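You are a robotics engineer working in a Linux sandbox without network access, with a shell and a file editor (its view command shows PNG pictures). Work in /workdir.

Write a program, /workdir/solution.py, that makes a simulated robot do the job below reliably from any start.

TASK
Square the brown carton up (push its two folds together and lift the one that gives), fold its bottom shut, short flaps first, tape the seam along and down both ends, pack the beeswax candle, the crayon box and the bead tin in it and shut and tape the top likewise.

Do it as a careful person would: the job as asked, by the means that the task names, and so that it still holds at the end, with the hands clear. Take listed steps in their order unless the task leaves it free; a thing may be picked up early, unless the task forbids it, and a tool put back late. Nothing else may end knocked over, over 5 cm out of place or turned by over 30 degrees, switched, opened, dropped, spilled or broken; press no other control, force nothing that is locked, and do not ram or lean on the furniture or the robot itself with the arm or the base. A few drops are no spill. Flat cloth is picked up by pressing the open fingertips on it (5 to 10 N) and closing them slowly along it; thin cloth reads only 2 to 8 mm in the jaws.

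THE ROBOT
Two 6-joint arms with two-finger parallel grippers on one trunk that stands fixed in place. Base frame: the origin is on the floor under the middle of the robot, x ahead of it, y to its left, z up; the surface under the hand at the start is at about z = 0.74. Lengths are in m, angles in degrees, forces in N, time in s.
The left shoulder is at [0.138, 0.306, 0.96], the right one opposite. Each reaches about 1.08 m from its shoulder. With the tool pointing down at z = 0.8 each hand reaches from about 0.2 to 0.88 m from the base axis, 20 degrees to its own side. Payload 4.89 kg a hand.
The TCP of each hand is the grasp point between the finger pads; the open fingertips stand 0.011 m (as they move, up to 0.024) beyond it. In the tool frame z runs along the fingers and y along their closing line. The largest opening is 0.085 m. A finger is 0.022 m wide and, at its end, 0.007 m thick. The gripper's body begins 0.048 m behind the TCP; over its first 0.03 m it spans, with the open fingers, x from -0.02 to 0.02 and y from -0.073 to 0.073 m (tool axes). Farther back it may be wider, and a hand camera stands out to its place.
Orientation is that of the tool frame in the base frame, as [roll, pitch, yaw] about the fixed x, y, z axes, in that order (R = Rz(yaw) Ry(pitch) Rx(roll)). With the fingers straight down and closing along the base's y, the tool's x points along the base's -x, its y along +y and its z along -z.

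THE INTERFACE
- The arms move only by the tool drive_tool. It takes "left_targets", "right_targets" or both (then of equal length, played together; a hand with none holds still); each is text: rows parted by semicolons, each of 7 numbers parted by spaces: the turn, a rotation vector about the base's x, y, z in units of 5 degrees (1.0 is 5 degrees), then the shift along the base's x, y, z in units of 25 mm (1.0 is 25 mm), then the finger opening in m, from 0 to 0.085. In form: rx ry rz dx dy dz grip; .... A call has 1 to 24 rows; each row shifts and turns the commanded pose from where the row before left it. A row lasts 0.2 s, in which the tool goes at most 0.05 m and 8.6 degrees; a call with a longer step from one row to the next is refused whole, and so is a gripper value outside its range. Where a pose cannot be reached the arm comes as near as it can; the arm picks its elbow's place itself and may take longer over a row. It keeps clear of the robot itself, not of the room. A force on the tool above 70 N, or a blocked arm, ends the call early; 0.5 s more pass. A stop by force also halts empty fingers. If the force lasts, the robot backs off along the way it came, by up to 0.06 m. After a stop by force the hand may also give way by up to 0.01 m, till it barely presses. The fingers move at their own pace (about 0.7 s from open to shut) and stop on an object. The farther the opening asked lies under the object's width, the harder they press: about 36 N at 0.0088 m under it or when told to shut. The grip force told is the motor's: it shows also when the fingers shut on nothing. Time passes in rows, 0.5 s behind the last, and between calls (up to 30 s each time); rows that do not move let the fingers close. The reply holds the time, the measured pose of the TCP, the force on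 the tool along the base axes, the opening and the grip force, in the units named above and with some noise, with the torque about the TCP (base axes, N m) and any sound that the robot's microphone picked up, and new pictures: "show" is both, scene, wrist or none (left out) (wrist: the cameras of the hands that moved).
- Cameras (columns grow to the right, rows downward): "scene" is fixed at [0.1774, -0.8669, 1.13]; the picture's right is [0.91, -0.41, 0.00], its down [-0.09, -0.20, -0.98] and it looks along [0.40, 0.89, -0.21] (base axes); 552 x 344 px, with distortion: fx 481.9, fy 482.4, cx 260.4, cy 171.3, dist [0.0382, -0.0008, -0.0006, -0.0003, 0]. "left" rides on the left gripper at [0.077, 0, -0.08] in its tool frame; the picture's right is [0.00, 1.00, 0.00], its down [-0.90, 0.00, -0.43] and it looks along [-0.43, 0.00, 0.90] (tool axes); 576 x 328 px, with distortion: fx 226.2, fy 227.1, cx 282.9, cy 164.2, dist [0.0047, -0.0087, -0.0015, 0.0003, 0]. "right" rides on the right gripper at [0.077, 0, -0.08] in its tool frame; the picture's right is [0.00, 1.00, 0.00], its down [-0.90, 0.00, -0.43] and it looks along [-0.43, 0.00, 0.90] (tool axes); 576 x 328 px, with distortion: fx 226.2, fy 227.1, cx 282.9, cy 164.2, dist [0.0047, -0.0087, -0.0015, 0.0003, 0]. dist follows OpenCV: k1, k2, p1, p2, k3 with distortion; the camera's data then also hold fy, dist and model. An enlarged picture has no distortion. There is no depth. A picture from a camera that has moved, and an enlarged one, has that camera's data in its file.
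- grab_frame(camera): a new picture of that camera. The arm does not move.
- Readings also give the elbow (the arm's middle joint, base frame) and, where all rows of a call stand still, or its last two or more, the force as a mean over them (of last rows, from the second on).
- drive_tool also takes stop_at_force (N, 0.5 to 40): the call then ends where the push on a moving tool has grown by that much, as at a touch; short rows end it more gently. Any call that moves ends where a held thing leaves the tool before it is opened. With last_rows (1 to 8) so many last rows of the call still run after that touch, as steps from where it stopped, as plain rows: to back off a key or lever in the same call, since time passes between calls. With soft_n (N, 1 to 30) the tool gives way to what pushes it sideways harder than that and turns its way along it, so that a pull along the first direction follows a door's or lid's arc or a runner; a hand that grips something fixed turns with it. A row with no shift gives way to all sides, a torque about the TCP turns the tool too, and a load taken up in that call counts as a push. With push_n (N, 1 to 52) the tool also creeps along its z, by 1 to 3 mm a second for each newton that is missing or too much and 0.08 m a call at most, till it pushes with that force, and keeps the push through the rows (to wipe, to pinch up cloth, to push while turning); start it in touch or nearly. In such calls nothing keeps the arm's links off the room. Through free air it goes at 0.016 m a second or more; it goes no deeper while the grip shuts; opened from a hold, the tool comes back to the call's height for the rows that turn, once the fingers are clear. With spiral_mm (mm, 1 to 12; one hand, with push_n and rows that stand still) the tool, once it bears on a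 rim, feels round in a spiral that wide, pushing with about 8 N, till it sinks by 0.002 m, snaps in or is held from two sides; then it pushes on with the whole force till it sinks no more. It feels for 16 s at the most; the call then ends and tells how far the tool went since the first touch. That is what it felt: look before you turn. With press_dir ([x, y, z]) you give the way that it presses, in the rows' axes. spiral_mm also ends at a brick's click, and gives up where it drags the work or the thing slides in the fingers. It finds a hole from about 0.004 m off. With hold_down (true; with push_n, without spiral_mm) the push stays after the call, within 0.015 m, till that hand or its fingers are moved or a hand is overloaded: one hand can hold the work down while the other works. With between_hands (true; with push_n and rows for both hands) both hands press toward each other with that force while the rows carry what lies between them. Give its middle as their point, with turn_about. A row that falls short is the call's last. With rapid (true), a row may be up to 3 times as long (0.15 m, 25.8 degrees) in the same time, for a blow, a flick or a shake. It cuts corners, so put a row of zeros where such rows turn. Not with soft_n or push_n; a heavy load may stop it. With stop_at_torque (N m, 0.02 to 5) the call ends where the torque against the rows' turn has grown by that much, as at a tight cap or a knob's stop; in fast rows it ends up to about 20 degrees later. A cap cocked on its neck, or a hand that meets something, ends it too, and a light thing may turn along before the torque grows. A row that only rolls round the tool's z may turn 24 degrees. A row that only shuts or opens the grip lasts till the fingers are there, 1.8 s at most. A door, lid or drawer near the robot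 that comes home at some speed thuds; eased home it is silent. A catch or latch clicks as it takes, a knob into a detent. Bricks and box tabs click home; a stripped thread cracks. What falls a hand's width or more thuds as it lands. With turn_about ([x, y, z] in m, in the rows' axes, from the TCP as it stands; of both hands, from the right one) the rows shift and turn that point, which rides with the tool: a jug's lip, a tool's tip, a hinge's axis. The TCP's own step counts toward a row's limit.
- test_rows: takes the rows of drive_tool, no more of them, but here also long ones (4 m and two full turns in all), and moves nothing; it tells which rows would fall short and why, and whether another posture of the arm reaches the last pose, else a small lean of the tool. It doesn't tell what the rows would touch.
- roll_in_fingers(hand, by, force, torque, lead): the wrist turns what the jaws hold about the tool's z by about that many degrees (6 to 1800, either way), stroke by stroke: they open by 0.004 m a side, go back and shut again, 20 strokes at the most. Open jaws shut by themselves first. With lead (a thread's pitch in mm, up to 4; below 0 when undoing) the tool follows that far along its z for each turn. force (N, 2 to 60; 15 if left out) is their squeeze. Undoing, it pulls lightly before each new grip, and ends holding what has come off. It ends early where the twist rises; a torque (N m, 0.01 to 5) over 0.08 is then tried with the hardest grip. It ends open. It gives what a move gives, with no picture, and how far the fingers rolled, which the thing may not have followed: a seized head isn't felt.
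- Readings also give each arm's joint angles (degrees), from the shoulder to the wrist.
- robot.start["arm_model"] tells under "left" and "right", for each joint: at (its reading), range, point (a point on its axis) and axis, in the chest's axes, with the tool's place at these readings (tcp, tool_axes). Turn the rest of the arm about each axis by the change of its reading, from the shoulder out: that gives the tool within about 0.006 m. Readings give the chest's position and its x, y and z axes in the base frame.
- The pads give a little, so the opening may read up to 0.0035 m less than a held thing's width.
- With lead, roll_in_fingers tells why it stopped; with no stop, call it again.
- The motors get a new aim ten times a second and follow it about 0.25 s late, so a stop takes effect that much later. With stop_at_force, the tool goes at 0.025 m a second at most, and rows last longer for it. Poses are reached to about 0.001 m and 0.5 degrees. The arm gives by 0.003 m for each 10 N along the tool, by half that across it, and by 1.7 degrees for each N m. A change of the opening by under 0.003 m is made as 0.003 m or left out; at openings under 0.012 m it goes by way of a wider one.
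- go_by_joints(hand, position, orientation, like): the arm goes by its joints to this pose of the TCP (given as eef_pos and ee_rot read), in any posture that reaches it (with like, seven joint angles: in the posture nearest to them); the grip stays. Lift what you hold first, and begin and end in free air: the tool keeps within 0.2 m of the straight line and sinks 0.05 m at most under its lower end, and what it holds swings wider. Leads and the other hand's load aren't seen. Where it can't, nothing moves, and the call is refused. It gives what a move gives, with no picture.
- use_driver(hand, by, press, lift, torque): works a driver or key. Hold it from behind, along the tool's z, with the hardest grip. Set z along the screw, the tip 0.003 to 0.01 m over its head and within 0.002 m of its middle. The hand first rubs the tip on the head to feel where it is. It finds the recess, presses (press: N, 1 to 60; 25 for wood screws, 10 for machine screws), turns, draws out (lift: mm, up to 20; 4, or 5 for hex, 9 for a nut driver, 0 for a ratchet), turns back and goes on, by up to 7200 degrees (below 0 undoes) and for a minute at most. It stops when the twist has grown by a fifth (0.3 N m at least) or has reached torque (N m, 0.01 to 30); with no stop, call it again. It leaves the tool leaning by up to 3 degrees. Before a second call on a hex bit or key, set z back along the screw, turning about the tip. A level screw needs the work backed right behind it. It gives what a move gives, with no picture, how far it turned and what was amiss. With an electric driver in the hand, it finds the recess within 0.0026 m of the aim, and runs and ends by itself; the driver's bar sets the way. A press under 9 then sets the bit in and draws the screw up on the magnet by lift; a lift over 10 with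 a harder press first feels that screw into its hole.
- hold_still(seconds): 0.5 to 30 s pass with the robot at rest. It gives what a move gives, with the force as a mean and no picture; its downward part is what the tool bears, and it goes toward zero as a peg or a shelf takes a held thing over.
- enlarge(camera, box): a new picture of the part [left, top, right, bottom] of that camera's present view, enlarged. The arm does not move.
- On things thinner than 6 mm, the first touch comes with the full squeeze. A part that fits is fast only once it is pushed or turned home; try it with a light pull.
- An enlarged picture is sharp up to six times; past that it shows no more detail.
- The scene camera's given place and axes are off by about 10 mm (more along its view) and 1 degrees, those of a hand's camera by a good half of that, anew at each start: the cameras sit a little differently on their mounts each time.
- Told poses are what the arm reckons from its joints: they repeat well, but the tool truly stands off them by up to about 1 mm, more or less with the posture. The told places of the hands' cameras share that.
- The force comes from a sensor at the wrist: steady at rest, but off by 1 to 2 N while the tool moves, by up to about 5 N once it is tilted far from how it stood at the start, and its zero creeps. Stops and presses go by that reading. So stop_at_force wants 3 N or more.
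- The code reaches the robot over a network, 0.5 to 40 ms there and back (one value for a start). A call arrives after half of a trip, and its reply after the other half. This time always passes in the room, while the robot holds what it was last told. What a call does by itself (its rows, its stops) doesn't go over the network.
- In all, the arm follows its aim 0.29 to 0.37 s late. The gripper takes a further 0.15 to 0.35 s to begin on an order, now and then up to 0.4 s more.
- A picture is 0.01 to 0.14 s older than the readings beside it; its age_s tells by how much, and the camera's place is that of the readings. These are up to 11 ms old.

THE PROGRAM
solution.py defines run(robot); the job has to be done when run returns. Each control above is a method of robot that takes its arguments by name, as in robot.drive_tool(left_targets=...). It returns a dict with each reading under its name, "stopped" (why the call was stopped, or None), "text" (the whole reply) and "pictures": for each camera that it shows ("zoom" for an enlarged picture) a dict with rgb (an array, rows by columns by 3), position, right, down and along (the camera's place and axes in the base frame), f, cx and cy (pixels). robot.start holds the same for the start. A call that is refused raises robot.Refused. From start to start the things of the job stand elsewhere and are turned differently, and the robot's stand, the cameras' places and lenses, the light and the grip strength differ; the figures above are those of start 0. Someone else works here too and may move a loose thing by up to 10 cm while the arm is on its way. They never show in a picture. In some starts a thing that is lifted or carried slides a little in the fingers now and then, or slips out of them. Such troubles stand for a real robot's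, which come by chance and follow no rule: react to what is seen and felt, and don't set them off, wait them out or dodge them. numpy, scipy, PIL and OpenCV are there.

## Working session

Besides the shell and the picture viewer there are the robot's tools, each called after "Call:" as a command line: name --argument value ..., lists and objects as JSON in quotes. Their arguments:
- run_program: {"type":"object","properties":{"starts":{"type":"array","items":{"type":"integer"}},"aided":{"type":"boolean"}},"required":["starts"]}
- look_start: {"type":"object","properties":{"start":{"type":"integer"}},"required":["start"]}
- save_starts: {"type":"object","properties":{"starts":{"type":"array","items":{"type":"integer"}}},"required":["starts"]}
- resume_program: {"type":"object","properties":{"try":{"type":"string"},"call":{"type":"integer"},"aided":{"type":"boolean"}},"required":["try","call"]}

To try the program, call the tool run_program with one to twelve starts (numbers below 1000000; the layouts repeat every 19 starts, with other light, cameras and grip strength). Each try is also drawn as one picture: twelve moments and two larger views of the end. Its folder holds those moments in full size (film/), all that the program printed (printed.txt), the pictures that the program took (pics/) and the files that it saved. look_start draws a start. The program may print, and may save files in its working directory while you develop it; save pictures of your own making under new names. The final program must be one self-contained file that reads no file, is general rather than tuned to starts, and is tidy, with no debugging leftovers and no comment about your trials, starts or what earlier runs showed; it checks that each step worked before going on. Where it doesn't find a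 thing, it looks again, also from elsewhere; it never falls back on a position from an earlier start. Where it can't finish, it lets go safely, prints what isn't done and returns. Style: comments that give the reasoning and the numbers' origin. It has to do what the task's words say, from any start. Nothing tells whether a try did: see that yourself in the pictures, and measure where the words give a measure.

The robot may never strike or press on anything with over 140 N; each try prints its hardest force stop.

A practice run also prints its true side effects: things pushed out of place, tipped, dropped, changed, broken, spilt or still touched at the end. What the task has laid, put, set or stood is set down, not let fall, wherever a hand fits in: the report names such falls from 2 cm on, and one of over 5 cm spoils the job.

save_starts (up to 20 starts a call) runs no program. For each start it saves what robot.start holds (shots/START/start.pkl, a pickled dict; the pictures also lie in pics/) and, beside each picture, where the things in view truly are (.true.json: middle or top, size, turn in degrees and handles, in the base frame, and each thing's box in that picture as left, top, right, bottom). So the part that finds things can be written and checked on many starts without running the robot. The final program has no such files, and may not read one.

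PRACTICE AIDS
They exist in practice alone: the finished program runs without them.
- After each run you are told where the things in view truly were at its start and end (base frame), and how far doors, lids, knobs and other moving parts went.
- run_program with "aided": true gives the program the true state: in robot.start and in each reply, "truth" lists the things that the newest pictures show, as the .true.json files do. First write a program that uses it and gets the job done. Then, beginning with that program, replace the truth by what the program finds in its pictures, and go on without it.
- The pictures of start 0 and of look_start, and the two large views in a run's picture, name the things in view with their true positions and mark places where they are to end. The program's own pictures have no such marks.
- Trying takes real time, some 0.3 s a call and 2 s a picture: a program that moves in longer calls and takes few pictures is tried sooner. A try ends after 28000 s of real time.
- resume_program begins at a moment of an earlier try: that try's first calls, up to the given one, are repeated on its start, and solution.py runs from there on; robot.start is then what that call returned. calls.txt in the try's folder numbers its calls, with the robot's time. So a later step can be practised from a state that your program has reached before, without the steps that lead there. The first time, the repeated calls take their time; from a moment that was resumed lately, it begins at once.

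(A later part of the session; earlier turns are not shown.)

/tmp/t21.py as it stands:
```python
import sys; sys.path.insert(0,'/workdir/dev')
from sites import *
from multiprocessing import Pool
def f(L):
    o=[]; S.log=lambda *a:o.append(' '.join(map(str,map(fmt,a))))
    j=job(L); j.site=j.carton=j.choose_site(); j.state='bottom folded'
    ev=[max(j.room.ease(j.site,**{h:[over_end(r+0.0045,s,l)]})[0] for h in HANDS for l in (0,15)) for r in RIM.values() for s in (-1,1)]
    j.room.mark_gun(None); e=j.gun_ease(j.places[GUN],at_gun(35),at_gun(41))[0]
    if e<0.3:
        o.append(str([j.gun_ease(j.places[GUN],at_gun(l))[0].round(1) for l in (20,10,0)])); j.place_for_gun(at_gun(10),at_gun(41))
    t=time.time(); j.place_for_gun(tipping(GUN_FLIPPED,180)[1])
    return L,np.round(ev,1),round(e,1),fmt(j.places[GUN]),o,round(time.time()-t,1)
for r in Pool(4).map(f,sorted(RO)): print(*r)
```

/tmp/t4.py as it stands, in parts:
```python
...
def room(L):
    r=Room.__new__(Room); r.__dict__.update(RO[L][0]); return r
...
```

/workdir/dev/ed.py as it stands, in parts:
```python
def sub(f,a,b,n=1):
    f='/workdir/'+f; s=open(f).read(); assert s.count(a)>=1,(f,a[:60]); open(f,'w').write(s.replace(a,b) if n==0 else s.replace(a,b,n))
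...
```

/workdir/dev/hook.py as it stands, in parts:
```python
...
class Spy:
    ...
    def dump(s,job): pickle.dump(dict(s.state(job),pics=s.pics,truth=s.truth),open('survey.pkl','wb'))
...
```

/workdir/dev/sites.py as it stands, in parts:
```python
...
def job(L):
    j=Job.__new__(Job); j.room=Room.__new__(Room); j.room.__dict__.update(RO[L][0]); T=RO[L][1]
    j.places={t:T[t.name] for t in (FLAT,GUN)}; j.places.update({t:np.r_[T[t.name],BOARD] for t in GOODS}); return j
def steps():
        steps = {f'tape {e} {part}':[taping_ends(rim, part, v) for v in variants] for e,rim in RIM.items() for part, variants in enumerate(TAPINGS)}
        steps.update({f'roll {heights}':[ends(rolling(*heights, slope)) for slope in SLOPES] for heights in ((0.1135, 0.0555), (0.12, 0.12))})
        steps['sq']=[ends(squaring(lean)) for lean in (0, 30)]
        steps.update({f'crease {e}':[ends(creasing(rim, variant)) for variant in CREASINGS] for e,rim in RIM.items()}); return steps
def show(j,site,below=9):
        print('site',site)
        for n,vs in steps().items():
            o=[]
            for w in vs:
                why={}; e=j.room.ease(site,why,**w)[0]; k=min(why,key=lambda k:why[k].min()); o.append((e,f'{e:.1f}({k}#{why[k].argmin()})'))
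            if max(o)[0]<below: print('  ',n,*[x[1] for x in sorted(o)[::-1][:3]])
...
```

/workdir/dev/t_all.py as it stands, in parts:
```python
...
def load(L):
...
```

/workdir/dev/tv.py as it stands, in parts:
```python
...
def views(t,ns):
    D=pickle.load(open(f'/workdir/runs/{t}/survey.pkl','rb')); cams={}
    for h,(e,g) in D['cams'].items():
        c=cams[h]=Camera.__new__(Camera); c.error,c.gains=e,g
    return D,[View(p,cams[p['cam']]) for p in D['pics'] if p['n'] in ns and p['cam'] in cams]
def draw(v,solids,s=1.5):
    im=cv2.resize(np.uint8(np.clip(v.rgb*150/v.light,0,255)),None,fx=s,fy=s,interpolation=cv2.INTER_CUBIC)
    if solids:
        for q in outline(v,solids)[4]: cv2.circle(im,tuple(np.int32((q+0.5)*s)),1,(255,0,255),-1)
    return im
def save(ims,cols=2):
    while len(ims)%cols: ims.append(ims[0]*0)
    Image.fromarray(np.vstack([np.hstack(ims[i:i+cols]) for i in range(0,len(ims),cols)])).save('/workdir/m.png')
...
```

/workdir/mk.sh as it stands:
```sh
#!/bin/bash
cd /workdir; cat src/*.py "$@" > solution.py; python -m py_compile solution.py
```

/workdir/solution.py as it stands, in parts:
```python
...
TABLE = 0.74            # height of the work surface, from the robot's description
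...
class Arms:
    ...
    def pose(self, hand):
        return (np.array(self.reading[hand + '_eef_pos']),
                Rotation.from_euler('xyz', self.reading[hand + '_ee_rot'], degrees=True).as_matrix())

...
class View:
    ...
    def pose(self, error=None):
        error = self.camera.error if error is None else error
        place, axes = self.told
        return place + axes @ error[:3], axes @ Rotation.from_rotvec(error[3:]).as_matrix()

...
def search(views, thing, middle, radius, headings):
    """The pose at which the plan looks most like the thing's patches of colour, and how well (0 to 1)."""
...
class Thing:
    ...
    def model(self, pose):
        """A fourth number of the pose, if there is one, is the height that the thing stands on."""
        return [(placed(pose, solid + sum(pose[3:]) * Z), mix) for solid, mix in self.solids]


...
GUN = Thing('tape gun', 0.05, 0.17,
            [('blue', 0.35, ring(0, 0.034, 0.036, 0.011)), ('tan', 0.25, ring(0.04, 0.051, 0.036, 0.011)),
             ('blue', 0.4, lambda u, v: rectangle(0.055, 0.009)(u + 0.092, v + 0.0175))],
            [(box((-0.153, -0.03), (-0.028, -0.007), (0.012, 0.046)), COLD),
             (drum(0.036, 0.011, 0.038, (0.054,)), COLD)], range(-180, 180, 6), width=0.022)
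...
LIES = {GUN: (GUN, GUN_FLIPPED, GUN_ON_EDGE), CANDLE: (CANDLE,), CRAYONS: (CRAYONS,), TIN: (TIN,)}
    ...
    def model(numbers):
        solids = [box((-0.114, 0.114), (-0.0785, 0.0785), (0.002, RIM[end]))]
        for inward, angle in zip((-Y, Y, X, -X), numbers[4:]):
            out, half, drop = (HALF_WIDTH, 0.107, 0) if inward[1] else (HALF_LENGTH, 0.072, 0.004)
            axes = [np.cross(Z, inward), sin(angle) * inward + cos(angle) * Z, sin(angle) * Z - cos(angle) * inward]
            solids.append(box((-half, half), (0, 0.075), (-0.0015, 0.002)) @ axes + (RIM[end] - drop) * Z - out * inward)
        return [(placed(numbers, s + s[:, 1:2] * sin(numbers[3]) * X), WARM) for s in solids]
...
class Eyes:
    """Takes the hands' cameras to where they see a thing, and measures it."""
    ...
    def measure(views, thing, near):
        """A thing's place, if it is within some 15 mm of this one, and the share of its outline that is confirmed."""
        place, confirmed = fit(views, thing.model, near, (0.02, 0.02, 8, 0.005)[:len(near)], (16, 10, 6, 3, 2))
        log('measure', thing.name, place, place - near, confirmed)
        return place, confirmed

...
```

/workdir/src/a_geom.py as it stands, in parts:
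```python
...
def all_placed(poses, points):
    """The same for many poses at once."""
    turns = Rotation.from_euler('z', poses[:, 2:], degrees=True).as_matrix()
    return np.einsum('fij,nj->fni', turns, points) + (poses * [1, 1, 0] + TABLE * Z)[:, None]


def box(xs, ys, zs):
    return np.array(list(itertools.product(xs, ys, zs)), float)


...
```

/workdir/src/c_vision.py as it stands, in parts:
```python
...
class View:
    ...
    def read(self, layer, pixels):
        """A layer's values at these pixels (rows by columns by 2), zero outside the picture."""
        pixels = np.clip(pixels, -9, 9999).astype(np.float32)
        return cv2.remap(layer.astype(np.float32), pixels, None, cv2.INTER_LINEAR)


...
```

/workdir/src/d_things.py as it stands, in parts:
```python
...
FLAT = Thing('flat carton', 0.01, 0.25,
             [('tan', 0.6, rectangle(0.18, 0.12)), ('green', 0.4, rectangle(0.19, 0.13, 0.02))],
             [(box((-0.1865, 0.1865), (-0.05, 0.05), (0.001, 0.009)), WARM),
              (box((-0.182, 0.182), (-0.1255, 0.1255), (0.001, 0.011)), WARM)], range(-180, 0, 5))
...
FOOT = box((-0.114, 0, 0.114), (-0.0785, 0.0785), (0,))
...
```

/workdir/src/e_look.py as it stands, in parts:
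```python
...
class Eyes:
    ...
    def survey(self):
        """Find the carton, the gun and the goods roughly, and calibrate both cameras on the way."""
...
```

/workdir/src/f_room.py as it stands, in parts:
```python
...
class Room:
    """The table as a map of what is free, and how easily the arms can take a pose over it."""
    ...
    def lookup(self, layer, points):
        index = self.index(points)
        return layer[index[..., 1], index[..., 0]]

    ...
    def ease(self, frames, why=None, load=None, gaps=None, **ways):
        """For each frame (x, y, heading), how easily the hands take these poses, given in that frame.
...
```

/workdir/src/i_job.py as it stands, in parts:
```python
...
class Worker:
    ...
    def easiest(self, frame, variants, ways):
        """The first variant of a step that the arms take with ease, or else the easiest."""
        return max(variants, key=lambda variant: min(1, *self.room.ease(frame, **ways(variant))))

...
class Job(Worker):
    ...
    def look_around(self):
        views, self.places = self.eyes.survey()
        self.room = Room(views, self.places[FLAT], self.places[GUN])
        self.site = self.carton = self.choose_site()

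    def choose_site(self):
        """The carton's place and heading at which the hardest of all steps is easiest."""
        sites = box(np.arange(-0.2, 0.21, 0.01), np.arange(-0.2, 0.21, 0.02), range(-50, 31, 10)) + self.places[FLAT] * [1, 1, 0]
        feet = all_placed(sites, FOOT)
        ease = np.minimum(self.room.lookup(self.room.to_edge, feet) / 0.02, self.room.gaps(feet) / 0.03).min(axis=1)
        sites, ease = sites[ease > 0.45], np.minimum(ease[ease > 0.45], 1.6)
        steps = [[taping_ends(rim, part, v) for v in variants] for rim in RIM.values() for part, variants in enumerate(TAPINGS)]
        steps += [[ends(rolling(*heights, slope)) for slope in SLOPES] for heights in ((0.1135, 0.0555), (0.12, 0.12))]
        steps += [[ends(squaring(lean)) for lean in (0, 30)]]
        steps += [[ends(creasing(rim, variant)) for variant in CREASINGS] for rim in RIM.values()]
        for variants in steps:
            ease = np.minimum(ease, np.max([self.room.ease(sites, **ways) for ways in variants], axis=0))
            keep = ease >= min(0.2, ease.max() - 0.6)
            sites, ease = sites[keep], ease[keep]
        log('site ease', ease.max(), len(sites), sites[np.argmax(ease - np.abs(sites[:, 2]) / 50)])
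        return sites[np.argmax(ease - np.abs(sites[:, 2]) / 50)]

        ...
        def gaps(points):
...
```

```bash
cd /workdir && sed -n 311,600p src/i_job.py; cat dev/sites.py dev/t_all.py res.sh lg.sh
```

```text
            carton = from_box(self.carton, (0.112, 0.077), 0.23 if 'bottom' in self.state else 0.178)
            if thing is GUN:
                return np.minimum(carton, self.room.gaps(points))
            # On the map the goods and their board are one patch, so they are taken one by one instead.
            others = [from_box(self.places[other], (0.0425, 0.025) if other is CRAYONS else (0.023, 0.023), 0.043)
                      for other in GOODS if other is not thing]
            return np.min([carton, self.room.gaps(points, -0.1), *others], axis=0)
        return gaps

    # -- the tape gun

    def gun_ease(self, places, *poses):
        way = [(p + height * Z, R, 0.05) for p, R, _ in poses for height in (0.004, 0.07)]
        return self.room.ease(places, gaps=self.gaps_around(GUN), right=way)

    def place_for_gun(self, *poses):
        """The free place nearest to the gun at which the hand takes these poses with ease."""
        moves = box(*[np.arange(-0.24, 0.241, 0.015)] * 2, range(-180, 180, 10))
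        places = self.places[GUN] + moves
        body = all_placed(places, np.concatenate(GUN_BODY)[::6])
        room = np.minimum(self.gaps_around(GUN)(body) / 0.015, self.room.lookup(self.room.to_edge, body) / 0.015 + 2).min(axis=1)
        places, moves = places[room > min(0.7, room.max() - 0.1)], moves[room > min(0.7, room.max() - 0.1)]
        ease = self.gun_ease(places, *poses)
        best = np.argmax(np.minimum(ease, 0.8) - np.linalg.norm(moves * [1, 1, 0.002], axis=1))
        log('place for gun', places[best], ease[best])
        return places[best]

    def move_gun(self, grasp, place, pose):
        """Take the gun with one pose of the hand, and leave it at another place with another."""
        self.grip(GUN, 'right', lambda place: on(place, grasp))
        self.arms.rise('right', 0.13, 0.015)
        self.set_down('right', on(place, pose), 0.13)
        self.places[GUN] = place
        self.locate(GUN)

    def take_gun(self):
        """Pick the gun up as it is held for taping. One that has fallen, or lies awkwardly, is first laid right."""
        self.room.mark_gun(None)
        self.locate(GUN)
        for _ in range(5):
            lie, here = self.lies[GUN], self.places[GUN]
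            if lie is not GUN:
                grasp, rolled = max((tipping(lie, camera) for camera in (180, 0)), key=lambda t: min(1, *self.gun_ease(here, t[0])))
                self.move_gun(grasp, self.place_for_gun(rolled), rolled)
            elif self.gun_ease(here, at_gun(35), at_gun(41))[0] < 0.3:
                lean = max((20, 10, 0), key=lambda lean: min(0.5, *self.gun_ease(here, at_gun(lean))))
                self.move_gun(at_gun(lean), self.place_for_gun(at_gun(lean), at_gun(41)), at_gun(lean + 3))
            else:
                break
        else:
            raise Failed('the tape gun does not lie so that it can be taken')
        if self.gun_home is None:
            self.gun_home = self.places[GUN].copy()
        self.grip(GUN, 'right', lambda place: on(place, at_gun(35)))
        self.arms.loads['right'] = GUN, on(self.gun_home, at_gun(41))
        self.arms.rise('right', 0.06, 0.008)
        self.arms.rise('right', self.HIGH)
        self.arms.travel(right=self.above('right', self.arms.loads['right'][1], self.HIGH))

    def put_gun_back(self):
        self.set_down('right', self.arms.loads['right'][1])
        self.places[GUN] = self.gun_home.copy()

    def gun_lies_home(self):
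        off = self.places[GUN] - self.gun_home
        return self.lies[GUN] is GUN and np.hypot(*off[:2]) < 0.02 and abs(wrap(off[2])) < 10

    def tidy_gun(self):
        if not self.gun_lies_home():
            self.take_gun()
            self.put_gun_back()

    def gun_is_back(self):
        self.locate(GUN)
        self.room.mark_gun(self.places[GUN])
        return self.gun_lies_home()

    # -- taping

    def lay_tape(self, end):
        """Roll the tape up the far wall, along the seam and down the near wall, while the left hand holds the carton.

        Tape sticks from 4 N on, and much more than 6 N would pry the gun out of the fingers. The gun may
        slide in them, so where its roller stands is felt anew on the carton's top.
        """
        frame, top, arms, away = self.carton, RIM[end] + 0.0045, self.arms, level(self.carton[2])
        (far_dive, lean), (near_dive, towards) = (
            self.easiest(frame, variants, partial(taping_ends, RIM[end], part)) for part, variants in enumerate(TAPINGS))
        slid = 0.0

        def roller(x, z, dive):
            return on(frame, with_roller(np.array([x, 0, top + z]), dive, slid))

        def seam(x, z, facing, dive, force=6, more=0.0):
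            return on(frame, on_seam(x, top + z, facing, dive, force, slid + more))

        def feel_top(x, dive, first, idle):
            told = self.bear(6, first, idle, -Z, right=lambda f: seam(x, 0, 90, dive, more=0.001 * (6 - f)))['right']
            return 0.001 * (6 - told)

        def roll_wall(side, dive, heights, force, idle):
            told = force
            for z in heights:
                arms.move(0.005, right=seam(side * 0.114, z, 90 - 90 * side, dive, told))
                told = self.bear(force, told, idle, -side * away, right=partial(seam, side * 0.114, z, 90 - 90 * side, dive))['right']
            return told

        def pressing(pose):
            return lambda force: on(frame, shifted(pose, -0.00065 * force * Z))

        flaps, side = on_both_flaps(top, lean), beside_seam(top, towards)
        arms.travel(left=on(frame, shifted(flaps, 0.11 * Z)))
        arms.move(0.03, rest=2, left=on(frame, shifted(flaps, 0.065 * Z)))
        idle = self.idle()
        arms.move(0.01, left=pressing(flaps)(16))
        self.bear(13, 16, idle, -Z, left=pressing(flaps))
        log('variants', far_dive, lean, near_dive, towards)

        # The far wall. Tape that has caught is heard as it comes off the roll; else it is pressed harder.
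        arms.travel(right=roller(0.135, 0.06, 75))
        arms.move(0.015, rest=2, right=[roller(0.14, 0.02, far_dive), roller(0.138, -0.06, far_dive)])
        probe('beside')
        idle = self.idle()
        for force in (5.7, 7):
            rips = arms.rips
            told = roll_wall(1, far_dive, (-0.06, -0.04, -0.02), force, idle)
            arms.move(0.005, right=[seam(0.114, 0.002, 0, far_dive, told), roller(0.132, 0.006, far_dive)])
            if arms.rips > rips + 1 or force == 7:
                break
            arms.move(0.012, right=[roller(0.136, 0, far_dive), roller(0.136, -0.06, far_dive)])

        # The top. Once its far part is taped, the left hand changes over to beside the seam.
        arms.move(0.008, 4, right=[roller(0.13, 0.024, 80), roller(0.115, 0.028, 68), roller(0.102, 0.026, 60)])
        slid += feel_top(0.102, 60, -2, idle)
        arms.move(0.006, right=seam(0.045, 0, 90, 60))
        slid += feel_top(0.045, 60, 6, idle)
        arms.move(0.015, left=[on(frame, shifted(flaps, by)) for by in ([0, 0, 0.012], [-0.04, 0, 0.05], [-0.04, 0.14, 0.07])])
        arms.travel(left=on(frame, shifted(side, 0.05 * Z + 0.1 * Y)))
        arms.move(0.006, right=seam(-0.02, 0, 90, 50))
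        arms.move(0.02, rest=2, left=on(frame, shifted(side, 0.02 * Z)))
        self.bear(13, 13, self.idle(), -Z, left=pressing(side))
        slid += feel_top(-0.03, 48, 6, idle)
        arms.move(0.006, right=[seam(-0.06, 0, 90, 42), seam(-0.09, 0, 90, near_dive + 6)])
        slid += feel_top(-0.09, near_dive + 6, 6, idle)
        log('slid', slid)

        # The near wall. The roller swings wide round the edge, where it would wedge.
        arms.move(0.005, rest=2, right=[seam(-0.106, 0, 90, near_dive + 4), *(roller(x, z, near_dive) for x, z in (
            (-0.115, 0.013), (-0.126, 0.009), (-0.135, -0.001), (-0.137, -0.009)))])
        roll_wall(-1, near_dive, (-0.009, -0.025, -0.042, -0.06), 6, self.idle())
        probe('near')

        # Drawn 0.1 away from where it sticks, the tape parts at the blade.
        arms.move(0.012, right=[roller(-0.143, -0.06, near_dive), roller(-0.143, 0.02, near_dive + 7), roller(-0.13, 0.08, 55)])
        arms.move(0.015, left=on(frame, shifted(side, 0.06 * Z)))

    def tape(self, end):
        self.take_gun()
        self.carton_is(self.state)
        log('STEP gun')
        self.lay_tape(end)
        self.put_gun_back()

    def is_taped(self, end):
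        """Whether tape is seen every 2 cm along the seam, and 4 cm down both ends."""
        top = RIM[end] + 0.0045
        self.carton_is(end + ' shut')
        views = list(self.views)
        for side in (-1, 1):
            hand, lean = self.easiest(self.carton, list(itertools.product(HANDS, (0, 15))),
                                      lambda v: {v[0]: [over_end(top, side, v[1])]})
            pose = on(self.carton, over_end(top, side, lean))
            self.park(OTHER[hand])
            self.arms.travel(**{hand: self.above(hand, pose, top + 0.15)})
            self.arms.move(**{hand: pose})
            views.append(self.eyes.look(hand))
            self.arms.rise(hand, top + 0.15)
        spots = [([x, 0, top], Z) for x in np.linspace(-0.1, 0.1, 11)]
        spots += [([side * 0.114, 0, top - down], side * X) for side in (-1, 1) for down in (0.012, 0.026, 0.04)]
        contrasts = [max(tape_contrast(view, self.carton, *spot) for view in views) for spot in spots]
        log('tape', np.round(contrasts, 2))
        if min(contrasts) > 0.16:       # bare card differs from itself by up to 0.1
            self.state = end + ' shut'
        return min(contrasts) > 0.16

    # -- packing

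    def grasp_ease(self, thing, hand, frames, lean, off):
        way = [shifted(at_goods(lean, off), height * Z) for height in (0.004, 0.1, 0.2)]
        return self.room.ease(frames, gaps=self.gaps_around(thing), **{hand: way})

    def best_grasp(self, thing, hands, leans, off):
        """The first way to take one of the goods that is easy, or else the easiest: (ease, hand, lean, turn)."""
        turns = np.array((0, 180) if len(self.lies[thing].headings) > 1 else range(-180, 180, 10))
        options = []
        for lean, hand in itertools.product(leans, hands):
            ease = self.grasp_ease(thing, hand, self.places[thing][:3] + turns[:, None] * Z, lean, off)
            options.append((ease.max(), hand, lean, turns[ease.argmax()]))
        log('grasp', thing.name, options)
        return max(options, key=lambda option: min(option[0], 0.5))

    def take(self, thing, hand, lean, turned, off):
        """Pick one of the goods up. It is gripped as high as if it stood on the board, wherever it stands."""
        p, R, _ = shifted(at_goods(lean, off), BOARD * Z)
        opening = self.lies[thing].width - 0.006        # a firm grip, but less than the hardest
        self.grip(thing, hand, lambda place: on(place[:3] + turned * Z, (p, R, opening)), CARRY)
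        self.arms.rise(hand, CARRY)

    def packing_hands(self, thing):
        x, lean, off = SLOTS[thing]
        way = [shifted(at_goods(lean, off), x * X + height * Z) for height in (0, 0.2)]
        ease = {hand: self.room.ease(self.carton, **{hand: way})[0] for hand in HANDS}
        return [hand for hand in HANDS if ease[hand] >= min(0.5, max(ease.values()))]

    def bring_near(self, thing):
        """Fetch a thing that can't be taken as it has to be for packing, and set it down where it can."""
        _, hand, lean, turned = self.best_grasp(thing, HANDS, (0, 20, 30, 40, 48), 0)
        spots = self.carton + box(*[np.arange(-0.3, 0.31, 0.02)] * 2, range(-100, 101, 20))
        local = np.abs((spots - self.carton) @ turn(Z, self.carton[2]))[:, :2]
        spots = spots[((local - [0.114, 0.0785]).max(axis=1) > 0.07) & (self.room.lookup(self.room.to_things, spots) > 0.06)
                      & (self.room.lookup(self.room.to_edge, spots) > 0.05)]
        ease = np.minimum(self.grasp_ease(thing, hand, spots, lean, 0), np.max(
            [self.grasp_ease(thing, h, spots, *SLOTS[thing][1:]) for h in self.packing_hands(thing)], axis=0))
        spot = spots[np.argmax(np.minimum(ease, 0.8) - np.linalg.norm((spots - self.places[thing][:3])[:, :2], axis=1))]
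        log('bring near', thing.name, hand, lean, spot, ease.max())
        self.take(thing, hand, lean, turned, 0)
        self.set_down(hand, (*on(spot, shifted(at_goods(lean), 0.004 * Z))[:2], self.arms.aim[hand][2]), CARRY)
        self.places[thing] = np.r_[spot, 0]
        self.locate(thing)

    def pack(self, thing):
        x, lean, off = SLOTS[thing]
        self.locate(thing)
        if self.best_grasp(thing, self.packing_hands(thing), (lean,), off)[0] < 0.1:
            self.bring_near(thing)
        _, hand, _, turned = self.best_grasp(thing, self.packing_hands(thing), (lean,), off)
        self.take(thing, hand, lean, turned, off)
        width = self.lies[thing].width

        def at(x, height, opening=width - 0.006):
            return (*on(self.carton, shifted(at_goods(lean, off), x * X + height * Z))[:2], opening)

        entry = x - 0.015 * np.sign(x) * (abs(x) > 0.03)
        self.arms.travel(**{hand: self.above(hand, at(entry, 0), CARRY)})
        self.arms.move(0.025, **{hand: [at(entry, 0.07), at(x, 0.05)]}, rest=1)
        self.lower(hand, at(x, 0.01), width + 0.008)
        self.arms.move(0.02, **{hand: [at(x, 0.05, width + 0.008), at(entry, 0.07, width + 0.008)]})
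        self.arms.rise(hand, self.HIGH)
        self.places[thing] = np.r_[self.carton + x * level(self.carton[2]), 0.0075]
        self.packed.append(thing)

    def is_packed(self, thing):
        """Whether the thing has been set down in the carton and is seen there."""
        if thing in self.packed:
            hand = self.packing_hands(thing)[0]
            self.arms.travel(**{hand: self.eyes.viewpoint(hand, self.carton, 0.05, 0.42, self.carton[2])})
            if self.eyes.measure([self.eyes.look(hand)], self.lies[thing], self.places[thing])[1] < 0.4:
                self.packed.remove(thing)
        return self.carton_is('top open') and thing in self.packed

    # -- the whole job

    def steps(self):
        """Each step's name, what is done, and the check that it has worked."""
        def closing(end):
            return [(f'fold the {end}', partial(self.fold, end), partial(self.carton_is, end + ' folded')),
                    (f'tape the {end}', partial(self.tape, end), partial(self.is_taped, end)),
                    (f'put the gun back after taping the {end}', self.tidy_gun, self.gun_is_back)]

        def rolled(name, before, after, state):
            return name, partial(self.roll_over, before, after), partial(self.carton_is, state)

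        return [('find the things', self.look_around, lambda: self.site is not None),
                ('square the carton', self.square, partial(self.carton_is, 'squared')),
                rolled('stand it bottom up', 0.1135, 0.126, 'bottom open'), *closing('bottom'),
                rolled('turn it on its end', 0.126, 0.1135, 'on its end'), rolled('stand it upright', 0.1135, 0.0555, 'top open'),
                *[(f'pack the {thing.name}', partial(self.pack, thing), partial(self.is_packed, thing)) for thing in GOODS],
                *closing('top')]

    def do(self, name, action, worked):
        for _ in range(5):
            try:
                action()
            except Failed as mishap:
                log('MISHAP', name, mishap)
                self.recover()
            if worked():
                return
        raise Failed('five attempts have failed')
import sys,os; os.chdir('/tmp'); sys.path.insert(0,'/workdir')
import solution as S
from solution import *
RO=pickle.load(open('/workdir/dev/rooms.pkl','rb')); sites=pickle.load(open('/workdir/dev/sites.pkl','rb'))
S.log=lambda *a:print(*map(fmt,a))
def job(L):
    j=Job.__new__(Job); j.room=Room.__new__(Room); j.room.__dict__.update(RO[L][0]); T=RO[L][1]
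    j.places={t:T[t.name] for t in (FLAT,GUN)}; j.places.update({t:np.r_[T[t.name],BOARD] for t in GOODS}); return j
def steps():
        steps = {f'tape {e} {part}':[taping_ends(rim, part, v) for v in variants] for e,rim in RIM.items() for part, variants in enumerate(TAPINGS)}
        steps.update({f'roll {heights}':[ends(rolling(*heights, slope)) for slope in SLOPES] for heights in ((0.1135, 0.0555), (0.12, 0.12))})
        steps['sq']=[ends(squaring(lean)) for lean in (0, 30)]
        steps.update({f'crease {e}':[ends(creasing(rim, variant)) for variant in CREASINGS] for e,rim in RIM.items()}); return steps
def show(j,site,below=9):
        print('site',site)
        for n,vs in steps().items():
            o=[]
            for w in vs:
                why={}; e=j.room.ease(site,why,**w)[0]; k=min(why,key=lambda k:why[k].min()); o.append((e,f'{e:.1f}({k}#{why[k].argmin()})'))
            if max(o)[0]<below: print('  ',n,*[x[1] for x in sorted(o)[::-1][:3]])
if __name__=='__main__':
  for L in map(int,sys.argv[1:]):
    j=job(L); t=time.time(); j.site=j.choose_site(); print(L,time.time()-t); show(j,j.site,1.0)
import sys,pickle,glob,time
exec(''.join(open('src/'+f).read() for f in ('a_geom.py','b_arm.py','c_vision.py','d_things.py')))
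np.set_printoptions(precision=1,suppress=True,linewidth=170)
from PIL import Image
FILES={}
for f in sorted(glob.glob('runs/033_*/survey.pkl')+glob.glob('runs/03[45]_*/survey.pkl')):
    FILES[int(f.split('start')[1].split('/')[0])%19]=f
def load(L):
    import os
    D=pickle.load(open(FILES[L],'rb')); cams={}; V=[]
    for c in D['pics']:
        cam=cams.get(c['cam']) or Camera(c); cams[c['cam']]=cam
        v=View(c,cam); v.tag=c['tag']; v.hand=c['cam']; V.append(v)
    f=f'/tmp/cal{L}.pkl'
    if os.path.exists(f):
        for k,e in pickle.load(open(f,'rb')).items(): cams[k].error=e
    else:
        for v in V: v.camera.calibrate(v)
        pickle.dump({k:c.error for k,c in cams.items()},open(f,'wb'))
    return D,V,cams
def topview(V,h=0,x=(0.1,1.25),y=(-0.9,0.8),s=0.003):
    xx,yy=np.meshgrid(np.arange(x[1],x[0],-s),np.arange(y[1],y[0],-s),indexing='ij')
    cells=np.dstack([xx,yy,np.full_like(xx,TABLE+h)]); tot=1e-3; acc=0
    for v in V:
        px=v.project(cells); w=v.read(v.free,px)*(0.4/np.linalg.norm(cells-v.pose()[0],axis=2))**6
        acc=acc+w[...,None]*v.read(v.rgb*150/v.light,px); tot=tot+w
    return np.uint8(np.clip(acc/tot[...,None],0,255))
if __name__=='__main__':
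    for L in sorted(FILES):
        D,V,cams=load(L)
        m=topview(V).copy()
        for xv in (0.4,0.6,0.8,1.0): m[int((1.25-xv)/.003),::4]=(255,255,0)
        for yv in (-0.4,0,0.4): m[::4,int((0.8-yv)/.003)]=(255,255,0)
        Image.fromarray(m).save(f'/tmp/L{L:02d}.png')
        print(L,[np.r_[c.error[:3]*1000,np.degrees(c.error[3:])*10] for c in cams.values()])
#!/bin/bash
# res.sh try call [statefile|-] experiment.py : builds solution.py for a resume
cd /workdir
python - "$@" > dev/_state.py <<'PY'
import sys,pickle,zlib,base64,glob,os
t,n,f=sys.argv[1:4]
if f=='-':
    c=[(int(p.split('_')[-1][:-4]),p) for p in glob.glob(f'runs/{t}/state_*.pkz')]; c=[x for x in c if x[0]<=int(n)]
    f=max(c)[1] if c else f'runs/{t}/survey.pkl'
if f.endswith('pkz'): b=open(f,'rb').read()
else:
    d=pickle.load(open(f,'rb')); b=zlib.compress(pickle.dumps({k:d[k] for k in('job','room','cams')}))
print(f'FIRST={n}\nSTATE="{base64.b64encode(b).decode()}"'); print('state from',f,file=sys.stderr)
PY
./mk.sh dev/hook.py dev/_state.py "${@:4}"
#!/bin/bash
# lg.sh run from to : log lines of calls from..to
awk -v a=$2 -v b=$3 '{ if (match($0,/^ *\[?[0-9]+/)) { s=substr($0,RSTART,RLENGTH); gsub(/[^0-9]/,"",s); n=s+0 } if (n>=a && n<=b) print }' runs/$1/log.txt | sed -e 's/np.int64//g; s/; the commanded.*//; s/, approached as far as the arm can//' | cut -c1-${4:-170}
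```

```bash
cd /workdir && cat > /tmp/mkrooms.py <<'E'
import sys,os; os.chdir('/workdir'); sys.path.insert(0,'/workdir/dev')
from t_all import *
exec(open('src/f_room.py').read())
RO=pickle.load(open('dev/rooms.pkl','rb'))
from multiprocessing import Pool
def f(L):
    D,V,c=load(L); T=RO[L][1]
    r=Room(V,T['flat carton'],T['tape gun'])
    return L,(r.__dict__,T)
if __name__=='__main__':
    out=dict(Pool(2).map(f,sorted(RO)))
    pickle.dump(out,open('dev/rooms.pkl','wb'))
E
cp dev/rooms.pkl /tmp/rooms_old.pkl; time python /tmp/mkrooms.py && ./mk.sh dev/hook.py && time python /tmp/t21.py
```

```text
0 [5.7 0.8 5.7 1.2] 1.9 [0.7088, -0.2027, -0.8796] ['site ease 1.1547 56 [0.645, 0.0905, 0.0]', 'place for gun [0.7088, -0.2027, -0.8796] 1.0712'] 1.1
1 [5.7 1.4 5.3 1.4] 1.9 [0.6474, -0.1916, -8.1943] ['site ease 1.533 161 [0.5963, 0.1226, 0.0]', 'place for gun [0.6474, -0.1916, -8.1943] 0.8852'] 0.9
2 [5.7 1.7 5.7 1.7] 1.9 [0.6546, -0.2541, -0.6488] ['site ease 1.5188 178 [0.6332, 0.0647, -10.0]', 'place for gun [0.6546, -0.2541, -0.6488] 1.3825'] 0.9
3 [5.7 1.3 5.6 1.3] 1.9 [0.6433, -0.2376, -13.9572] ['site ease 1.6 234 [0.6014, 0.099, 0.0]', 'place for gun [0.6433, -0.2376, -13.9572] 0.8768'] 0.8
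4 [5.7 1.1 5.7 1.1] 1.9 [0.6785, -0.2793, -0.0097] ['site ease 1.5422 138 [0.6386, 0.0573, 0.0]', 'place for gun [0.6785, -0.2793, -0.0097] 1.4884'] 1.1
5 [5.7 1.6 5.7 1.6] 1.9 [0.6657, -0.2667, 4.603] ['site ease 1.2034 82 [0.6485, 0.0351, -10.0]', 'place for gun [0.6657, -0.2667, 4.603] 1.6769'] 1.0
6 [5.5 1.6 5.4 1.6] 1.5 [0.5151, -0.2031, -11.2595] ['site ease 0.9806 28 [0.5545, 0.1303, 0.0]', 'place for gun [0.5151, -0.2031, -11.2595] 0.9877'] 0.9
7 [5.7 1.3 5.7 1.3] 1.9 [0.6258, -0.2551, -7.0716] ['site ease 1.5826 255 [0.5958, 0.0842, 0.0]', 'place for gun [0.6258, -0.2551, -7.0716] 1.1652'] 1.0
8 [ 5.6 -0.4  5.4 -0.4] -2.2 [0.4316, -0.6301, -48.5382] ['site ease -0.7108 1 [0.6651, -0.424, -10.0]', '[np.float64(0.2), np.float64(1.0), np.float64(1.8)]', 'place for gun [0.4766, -0.6301, -68.5382] 1.0213', 'place for gun [0.4316, -0.6301, -48.5382] 1.9878'] 0.8
9 [5.7 0.6 5.7 1. ] 1.9 [0.7283, -0.2315, -1.3105] ['site ease 1.0231 33 [0.6794, 0.056, 0.0]', 'place for gun [0.7283, -0.2315, -1.3105] 1.1392'] 0.8
10 [5.7 1.1 5.7 1.1] 1.9 [0.6939, -0.2239, -4.0409] ['site ease 0.9003 55 [0.6246, 0.062, 0.0]', 'place for gun [0.6939, -0.2239, -4.0409] 1.0482'] 0.9
11 [5.7 1.4 5.4 1.4] 1.9 [0.6133, -0.2181, -2.112] ['site ease 1.47 138 [0.5852, 0.1164, 0.0]', 'place for gun [0.6133, -0.2181, -2.112] 1.2149'] 0.8
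12 [5.7 1.3 5.7 1.3] 1.9 [0.6162, -0.2543, 4.96] ['site ease 1.4096 88 [0.544, 0.0527, 0.0]', 'place for gun [0.6162, -0.2543, 4.96] 1.7434'] 1.0
13 [5.4 0.2 5.7 0.2] 1.9 [0.5453, -0.3567, -46.2264] ['site ease 1.1073 33 [0.7471, -0.1093, 0.0]', 'place for gun [0.5453, -0.3567, -26.2264] 1.1774'] 1.4
14 [5.7 1.2 5.7 1.2] 1.9 [0.6704, -0.2495, -11.7542] ['site ease 1.5077 142 [0.6326, 0.0797, 0.0]', 'place for gun [0.6704, -0.2495, -11.7542] 0.9221'] 0.9
15 [5.7 1.4 5.6 1.4] 1.9 [0.6067, -0.2332, -13.9133] ['site ease 1.1348 51 [0.6125, 0.1106, 0.0]', 'place for gun [0.6067, -0.2332, -13.9133] 0.8956'] 0.9
16 [5.4 1.  5.1 1.7] 1.9 [0.5913, -0.159, -9.7341] ['site ease 1.1567 73 [0.5764, 0.1693, 0.0]', 'place for gun [0.5913, -0.159, -9.7341] 0.8546'] 1.0
17 [5.7 0.6 5.7 1.3] 1.9 [0.7144, -0.1755, 5.572] ['site ease 1.4135 82 [0.6295, 0.1175, 0.0]', 'place for gun [0.7144, -0.1755, 5.572] 1.2185'] 0.4
18 [5.7 1.3 5.7 1.9] 1.9 [0.6385, -0.2193, -15.8209] ['site ease 1.4758 146 [0.6388, 0.105, -10.0]', 'place for gun [0.6385, -0.2193, -15.8209] 0.8557'] 0.5
real	0m11.339s
user	0m17.073s
sys	0m1.200s

real	0m40.491s
user	1m3.164s
sys	0m4.894s
```

```bash
cd /workdir && cat > /tmp/t22.py <<'E'
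import sys; sys.path.insert(0,'/workdir/dev')
from sites import *
j=job(8); j.site=j.choose_site(); show(j,j.site,1.0)
D=pickle.load(open('/workdir/runs/043_start27/survey.pkl','rb'))
print(D['job']['site'],D['room'].keys())
show(j,D['job']['site'],1.0)
old=pickle.load(open('/tmp/rooms_old.pkl','rb'))[8][0]
im=[np.uint8(np.clip(r['to_things']*2000+100,0,255))*(r['to_edge']>0) for r in (old,j.room.__dict__,D['room'])]
cv2.imwrite('/workdir/m.png',np.hstack([i.T[::-1,::-1] for i in im]))
print(old['leaflet'],j.room.leaflet,D['room']['leaflet'])
E
python /tmp/t22.py; head -20 runs/043_start27/log.txt | cut -c1-150
```

```text
site ease -0.7108 1 [0.6651, -0.424, -10.0]
site [  0.6651  -0.424  -10.    ]
   tape bottom 0 0.9(arms#0) 0.4(arms#0) -3.3(arms#0)
   tape bottom 1 0.4(left reach#0) -2.0(right itself#2) -2.1(left reach#0)
   tape top 1 0.2(right reach#2) -1.8(left reach#0) -3.3(right itself#2)
   roll (0.1135, 0.0555) -0.3(left table#3) -0.9(left reach#6) -2.9(right things#8)
   roll (0.12, 0.12) 0.2(left table#3) -1.0(left reach#5) -2.3(left reach#10)
   sq -0.7(left reach#1) -4.1(left reach#5)
   crease bottom 0.2(arms#0) 0.2(arms#0) -2.0(arms#0)
[ 0.6548 -0.344   0.    ] dict_keys(['cells', 'to_edge', 'free', 'to_things', 'leaflet'])
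site [ 0.6548 -0.344   0.    ]
   tape bottom 0 0.4(arms#0) 0.0(arms#0) -3.9(arms#0)
   tape top 1 -0.1(right itself#2) -0.1(right itself#2) -3.6(right itself#2)
   roll (0.1135, 0.0555) 0.9(right reach#3) -0.3(left table#3) -1.3(right things#8)
   roll (0.12, 0.12) 0.9(right reach#3) 0.6(right things#8) 0.1(left table#3)
   crease bottom 0.4(arms#0) 0.4(arms#0) -1.8(arms#0)
[  0.7801  -0.574  -40.    ] [  0.7801  -0.574  -40.    ] [  0.7798  -0.574  -40.    ]
[14 t=18] measure flat carton [0.5748, -0.424, -133.9029] [-0.0012, -0.0018, 1.0971] 0.8932
[14 t=18] measure tape gun [0.4316, -0.63, -48.4764] [-0.0044, -0.0077, -0.4764] 0.9109
[14 t=18] measure beeswax candle [0.8462, -0.241, 6.5213, 0.0036] [0.0052, -0.0037, 6.5213, -0.0044] 1.0
[14 t=18] measure crayon box [0.8947, -0.1676, 146.4447, 0.0044] [0.0036, -0.0003, 2.4447, -0.0036] 0.9908
[14 t=18] measure bead tin [0.9433, -0.0945, 16.1934, 0.0058] [0.0073, -0.0022, 16.1934, -0.0022] 0.9819
[14 t=18] site ease 0.3978 3 [0.6548, -0.344, 0.0]
[14 t=18] STEP square the carton
[17 t=25] measure flat carton [0.5745, -0.4242, -134.0003] [-0.0004, -0.0001, -0.0974] 0.8971
[17 t=25] flat [0.5745, -0.4242, -134.0003]
      true: backB=0 backT=0 backW=178 frontB=0 frontT=0 leftB=0 leftT=0 leftW=2 rightB=-0 rightW=2 c=[0.628, -0.371, 0.742] yaw=-134.0 tilt=0
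[17 t=25] drag [0.5745, -0.4242, -44.0003] [0.6348, -0.364, -10.0] -5.9257 2.2305
[20 t=31] bear 6 {'left': 3, 'right': 3} {'left': 0.9, 'right': -3.0}
[21 t=33] bear 6 {'left': 3.9, 'right': 0.0} {'left': 2.2, 'right': -0.8}
[22 t=34] bear 6 {'left': 6.1, 'right': -0.8} {'left': 1.6, 'right': -1.4}
[23 t=35] bear 6 {'left': 7.7, 'right': -2.2} {'left': -0.4, 'right': 0.5}
[29 t=45] measure flat carton [0.6151, -0.3837, -109.6797] [0.0002, 0.0003, 0.3203] 0.9002
[29 t=45] flat [0.6151, -0.3837, -109.6797]
      true: backB=0 backT=0 backW=178 frontB=0 frontT=0 leftB=0 leftT=0 leftW=2 rightB=0 c=[0.642, -0.313, 0.742] yaw=-110.0 tilt=0
[29 t=45] drag [0.6151, -0.3837, -19.6797] [0.6151, -0.3837, -19.6797] 1.4683 1.4683
[32 t=48] measure flat carton [0.6128, -0.3795, -109.8161] [-0.0022, 0.0042, -0.1365] 0.7586
```

View /workdir/m.png

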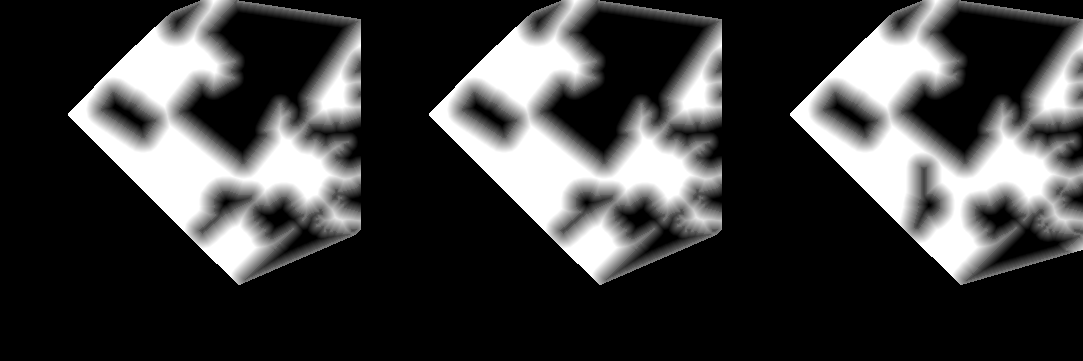

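```bash
cd /workdir && cat > /tmp/t22.py <<'E'
import sys; sys.path.insert(0,'/workdir/dev')
from sites import *
j=job(8)
D=pickle.load(open('/workdir/runs/043_start27/survey.pkl','rb'))
s=D['job']['site']
for room in (j.room.__dict__.copy(),D['room']):
    j.room.__dict__.update(room)
    feet=all_placed(s[None],FOOT)
    print(j.room.lookup(j.room.to_edge,feet),j.room.gaps(feet))
print(j.places[FLAT])
# fine search
j=job(8)
sites=box(np.arange(0.58,0.76,0.005),np.arange(-0.46,-0.26,0.01),range(-30,21,5))
feet=all_placed(sites,FOOT)
e0=np.minimum(j.room.lookup(j.room.to_edge,feet)/0.02,j.room.gaps(feet)/0.03).min(axis=1)
sites,e0=sites[e0>0],e0[e0>0]
e=np.ones(len(sites))*9
for n,vs in steps().items():
    e=np.minimum(e,np.max([j.room.ease(sites,**w) for w in vs],axis=0))
    k=e>-0.3; sites,e,e0=sites[k],e[k],e0[k]
for i in np.argsort(-e)[:25]: print(sites[i],e[i].round(2),e0[i].round(2))
E
time python /tmp/t22.py
```

```text
[[0.144 0.032 0.224 0.112 0.305 0.193]] [[0.1858 0.2539 0.1723 0.1389 0.0944 0.028 ]]
[[0.144 0.032 0.224 0.112 0.305 0.193]] [[0.095  0.2539 0.098  0.1389 0.0943 0.028 ]]
[   0.5751   -0.424  -133.9271]
[ 0.66 -0.33  0.  ] 0.37 0.6
[ 0.66 -0.34  0.  ] 0.28 0.83
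[ 0.665 -0.32   0.   ] 0.28 0.33
[ 0.67 -0.32  0.  ] 0.28 0.17
[ 0.665 -0.33   0.   ] 0.27 0.47
[ 0.66 -0.32  0.  ] 0.26 0.5
[ 0.67 -0.37 -5.  ] 0.24 1.63
[ 0.655 -0.32   0.   ] 0.23 0.67
[ 0.665 -0.37  -5.   ] 0.23 1.7
[ 0.67 -0.31  0.  ] 0.17 0.17
[ 0.665 -0.31   0.   ] 0.16 0.33
[ 0.66 -0.31  0.  ] 0.15 0.5
[ 0.66 -0.37 -5.  ] 0.15 1.8
[ 0.655 -0.31   0.   ] 0.14 0.55
[ 0.68 -0.36 -5.  ] 0.13 1.17
[ 0.675 -0.36  -5.   ] 0.13 1.27
[ 0.65 -0.3   5.  ] 0.12 0.25
[ 0.67 -0.36 -5.  ] 0.12 1.33
[ 0.665 -0.38  -5.   ] 0.12 2.0
[ 0.665 -0.36  -5.   ] 0.12 1.43
[ 0.66 -0.36 -5.  ] 0.11 1.53
[ 0.67 -0.33  0.  ] 0.1 0.37
[ 0.655 -0.33   0.   ] 0.09 0.73
[ 0.66 -0.35  0.  ] 0.08 1.07
[  0.66  -0.41 -10.  ] 0.08 1.77
real	0m5.065s
user	0m4.283s
sys	0m0.512s
```

```bash
cd /workdir && cat dev/ed.py dev/tv.py && python - <<'E'
import sys; sys.path.insert(0,'dev')
from ed import *
sub(I,'''        self.site = self.carton = self.choose_site()

    def choose_site(self):
        """The carton's place and heading at which the hardest of all steps is easiest."""
        sites = box(np.arange(-0.2, 0.21, 0.01), np.arange(-0.2, 0.21, 0.02), range(-50, 31, 10)) + self.places[FLAT] * [1, 1, 0]
''','''        coarse = box(np.arange(-0.2, 0.21, 0.01), np.arange(-0.2, 0.21, 0.02), range(-50, 31, 10))
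        fine = box(np.arange(-0.012, 0.013, 0.003), np.arange(-0.02, 0.021, 0.005), range(-4, 5, 2))
        self.site = self.carton = self.best_site(self.best_site(self.places[FLAT] * [1, 1, 0] + coarse) + fine)

    def best_site(self, sites):
        """Of these places and headings for the carton, the one at which the hardest of all steps is easiest."""
''')
sub(I,'keep = ease >= min(0.2, ease.max() - 0.6)','keep = ease >= min(-0.5, ease.max() - 0.6)')
E
cat >> dev/sites.py <<'E'
def choose(j):
        coarse = box(np.arange(-0.2, 0.21, 0.01), np.arange(-0.2, 0.21, 0.02), range(-50, 31, 10))
        fine = box(np.arange(-0.012, 0.013, 0.003), np.arange(-0.02, 0.021, 0.005), range(-4, 5, 2))
        return j.best_site(j.best_site(j.places[FLAT] * [1, 1, 0] + coarse) + fine)
E
./mk.sh dev/hook.py; cat > /tmp/t22.py <<'E'
import sys; sys.path.insert(0,'/workdir/dev')
from sites import *
for L in (8,13,6,10,0):
    j=job(L); t=time.process_time(); s=choose(j); print(L,time.process_time()-t); show(j,s,1.0)
E
python /tmp/t22.py
```

```text
def sub(f,a,b,n=1):
    f='/workdir/'+f; s=open(f).read(); assert s.count(a)>=1,(f,a[:60]); open(f,'w').write(s.replace(a,b) if n==0 else s.replace(a,b,n))
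def cut(f,a,b,new):
    f='/workdir/'+f; s=open(f).read(); i=s.index(a); j=s.index(b,i) if b else len(s); open(f,'w').write(s[:i]+new+s[j:])
A,B,C,D,E,F,G,H,I=('src/'+n+'.py' for n in 'a_geom b_arm c_vision d_things e_look f_room g_poses h_strokes i_job'.split())
import sys,os; os.chdir('/tmp'); sys.path.insert(0,'/workdir')
from solution import *
from PIL import Image
def views(t,ns):
    D=pickle.load(open(f'/workdir/runs/{t}/survey.pkl','rb')); cams={}
    for h,(e,g) in D['cams'].items():
        c=cams[h]=Camera.__new__(Camera); c.error,c.gains=e,g
    return D,[View(p,cams[p['cam']]) for p in D['pics'] if p['n'] in ns and p['cam'] in cams]
def draw(v,solids,s=1.5):
    im=cv2.resize(np.uint8(np.clip(v.rgb*150/v.light,0,255)),None,fx=s,fy=s,interpolation=cv2.INTER_CUBIC)
    if solids:
        for q in outline(v,solids)[4]: cv2.circle(im,tuple(np.int32((q+0.5)*s)),1,(255,0,255),-1)
    return im
def save(ims,cols=2):
    while len(ims)%cols: ims.append(ims[0]*0)
    Image.fromarray(np.vstack([np.hstack(ims[i:i+cols]) for i in range(0,len(ims),cols)])).save('/workdir/m.png')
if __name__=='__main__':
    ims=[]
    for s,n in ((19,31),(21,43),(27,41),(34,42),(25,31),(32,42)):
        D,V=views(f'039_start{s}',(n-1,n)); model,h,nums,sp=STATES['squared']; e=np.r_[D['job']['site'],nums]
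        for st in (e,sweep(V,model,e,0.12)):
            f,c,d=fit(V,model,st,[0.015,0.015,5,*sp]); print(s,f,c)
        if s in(19,34): ims+=[draw(v,[x for x,_ in model(f)],1.2) for v in V]
    save(ims)
site ease 0.1825 16 [0.6551, -0.324, 0.0]
site ease 0.3798 244 [0.6611, -0.329, 0.0]
8 3.0085272400000003
site [ 0.6611 -0.329   0.    ]
   tape bottom 0 0.5(arms#0) 0.2(arms#0) -3.7(arms#0)
   tape top 1 0.4(right reach#2) 0.4(right reach#2) -3.0(right itself#2)
   roll (0.1135, 0.0555) 0.9(right reach#3) -0.3(left table#3) -1.0(right things#8)
   roll (0.12, 0.12) 0.9(right things#8) 0.9(right reach#3) 0.2(left table#3)
   crease bottom 0.6(arms#0) 0.6(arms#0) -1.7(arms#0)
site ease 1.1073 105 [0.7471, -0.1093, 0.0]
site ease 1.3889 382 [0.7471, -0.1043, -2.0]
13 5.719340147
site [ 0.7471 -0.1043 -2.    ]
site ease 0.9806 156 [0.5545, 0.1303, 0.0]
site ease 1.0478 378 [0.5515, 0.1503, 2.0]
6 5.935194810999999
site [0.5515 0.1503 2.    ]
site ease 0.9003 183 [0.6246, 0.062, 0.0]
site ease 1.0691 351 [0.6276, 0.072, 0.0]
10 6.094588573999999
site [0.6276 0.072  0.    ]
site ease 1.1547 127 [0.645, 0.0905, 0.0]
site ease 1.3234 405 [0.639, 0.1005, 0.0]
0 4.880159635000002
site [0.639  0.1005 0.    ]
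```

```bash
cd /workdir && cat > /tmp/t23.py <<'E'
import sys; sys.path.insert(0,'/workdir/dev')
from tv import *
import solution as S
S.log=lambda *a:None
e=Eyes.__new__(Eyes); ims=[]
for t,ns in (('041_start21',(82,85,108,114,122)),('043_start23',(306,308)),('043_start19',range(10,14))):
    D,V=views(t,ns)
    P=[p for p in D['pics'] if p['n'] in ns and p['cam'] in D['cams']]
    for v,p in zip(V,P):
        tr=p['truth'].get('blue tape gun')
        pos,ax=v.pose(); near=pos+ax[:,2]*(pos[2]-TABLE)/-ax[2,2]
        if tr: near=np.array(tr['centre'])
        if not tr and t=='043_start19': continue
        o=[]
        for lie in LIES[GUN]:
            rough,like=search([v],lie,near,0.25,lie.headings); pl,c=e.measure([v],lie,rough); o.append((lie,pl,like,c))
        print(t,p['n'],p['cam'],tr and (tr['centre'],tr['yaw'],tr.get('tilt')),*[f'\n    {pl} like={l:.2f} c={c:.2f}' for _,pl,l,c in o])
        lie,pl,_,_=max(o,key=lambda x:x[2]+x[3]); ims.append(draw(v,[s for s,_ in lie.model(pl)],0.9))
save(ims,3)
E
python /tmp/t23.py
```

```text
041_start21 82 right ([0.605, -0.338, 0.767], 48.0, 176) 
    [   0.478    -0.4836 -129.3763] like=0.28 c=0.58 
    [ 0.606  -0.3316 49.8151] like=0.97 c=0.88 
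    [ 0.5067 -0.5915 -3.5901] like=0.50 c=0.21
041_start21 85 right ([0.605, -0.338, 0.767], 48.0, 176) 
    [ 0.5865 -0.3063 48.2577] like=0.32 c=0.86 
    [   0.4497   -0.4574 -131.838 ] like=0.91 c=0.87 
    [   0.4572   -0.4506 -141.0683] like=0.62 c=0.15
041_start21 108 right ([0.577, -0.387, 0.789], -77.0, 90) 
    [ 0.337  -0.3671 30.3807] like=0.07 c=0.00 
    [  0.5821  -0.4055 -67.9861] like=0.67 c=0.54 
    [  0.5818  -0.3813 -73.5888] like=1.00 c=0.70
041_start21 114 right ([0.577, -0.387, 0.789], -77.0, 90) 
    [  0.5865  -0.4037 -80.4413] like=0.39 c=0.42 
    [  0.5717  -0.4045 -74.9509] like=0.51 c=0.57 
    [ 0.4409 -0.4138 93.5737] like=0.50 c=0.02
041_start21 122 right ([0.582, -0.385, 0.789], -76.0, 90) 
    [ 0.3719 -0.4943 72.5352] like=0.07 c=0.00 
    [  0.586   -0.3953 -67.0004] like=0.68 c=0.70 
    [  0.5808  -0.3812 -75.7856] like=0.99 c=0.69
043_start23 306 right ([0.824, -0.209, 0.79], -113.0, 90) 
    [ 0.8665 -0.0226 76.0184] like=0.10 c=0.43 
    [   0.8228   -0.2107 -103.3746] like=0.63 c=0.79 
    [   0.8425   -0.2152 -101.7358] like=0.90 c=0.49
043_start23 308 right ([0.824, -0.209, 0.79], -113.0, 90) 
    [   0.8541   -0.2294 -102.9019] like=0.03 c=0.37 
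    [   0.8166   -0.2231 -104.1753] like=0.61 c=0.63 
    [   0.8231   -0.2043 -112.5378] like=0.98 c=0.69
043_start19 11 left ([0.707, -0.202, 0.769], -1.0, 0) 
    [ 0.692  0.038 24.   ] like=0.06 c=0.00 
    [ 0.862 -0.007 96.   ] like=0.37 c=0.00 
    [ 0.8489  0.018  59.7106] like=0.22 c=0.34
043_start19 12 right ([0.707, -0.202, 0.769], -1.0, 0) 
    [ 0.7083 -0.2024 -0.9158] like=0.99 c=0.97 
    [  0.7241  -0.0718 106.8139] like=0.70 c=0.20 
    [  0.7232  -0.0903 106.5345] like=0.71 c=0.22
```

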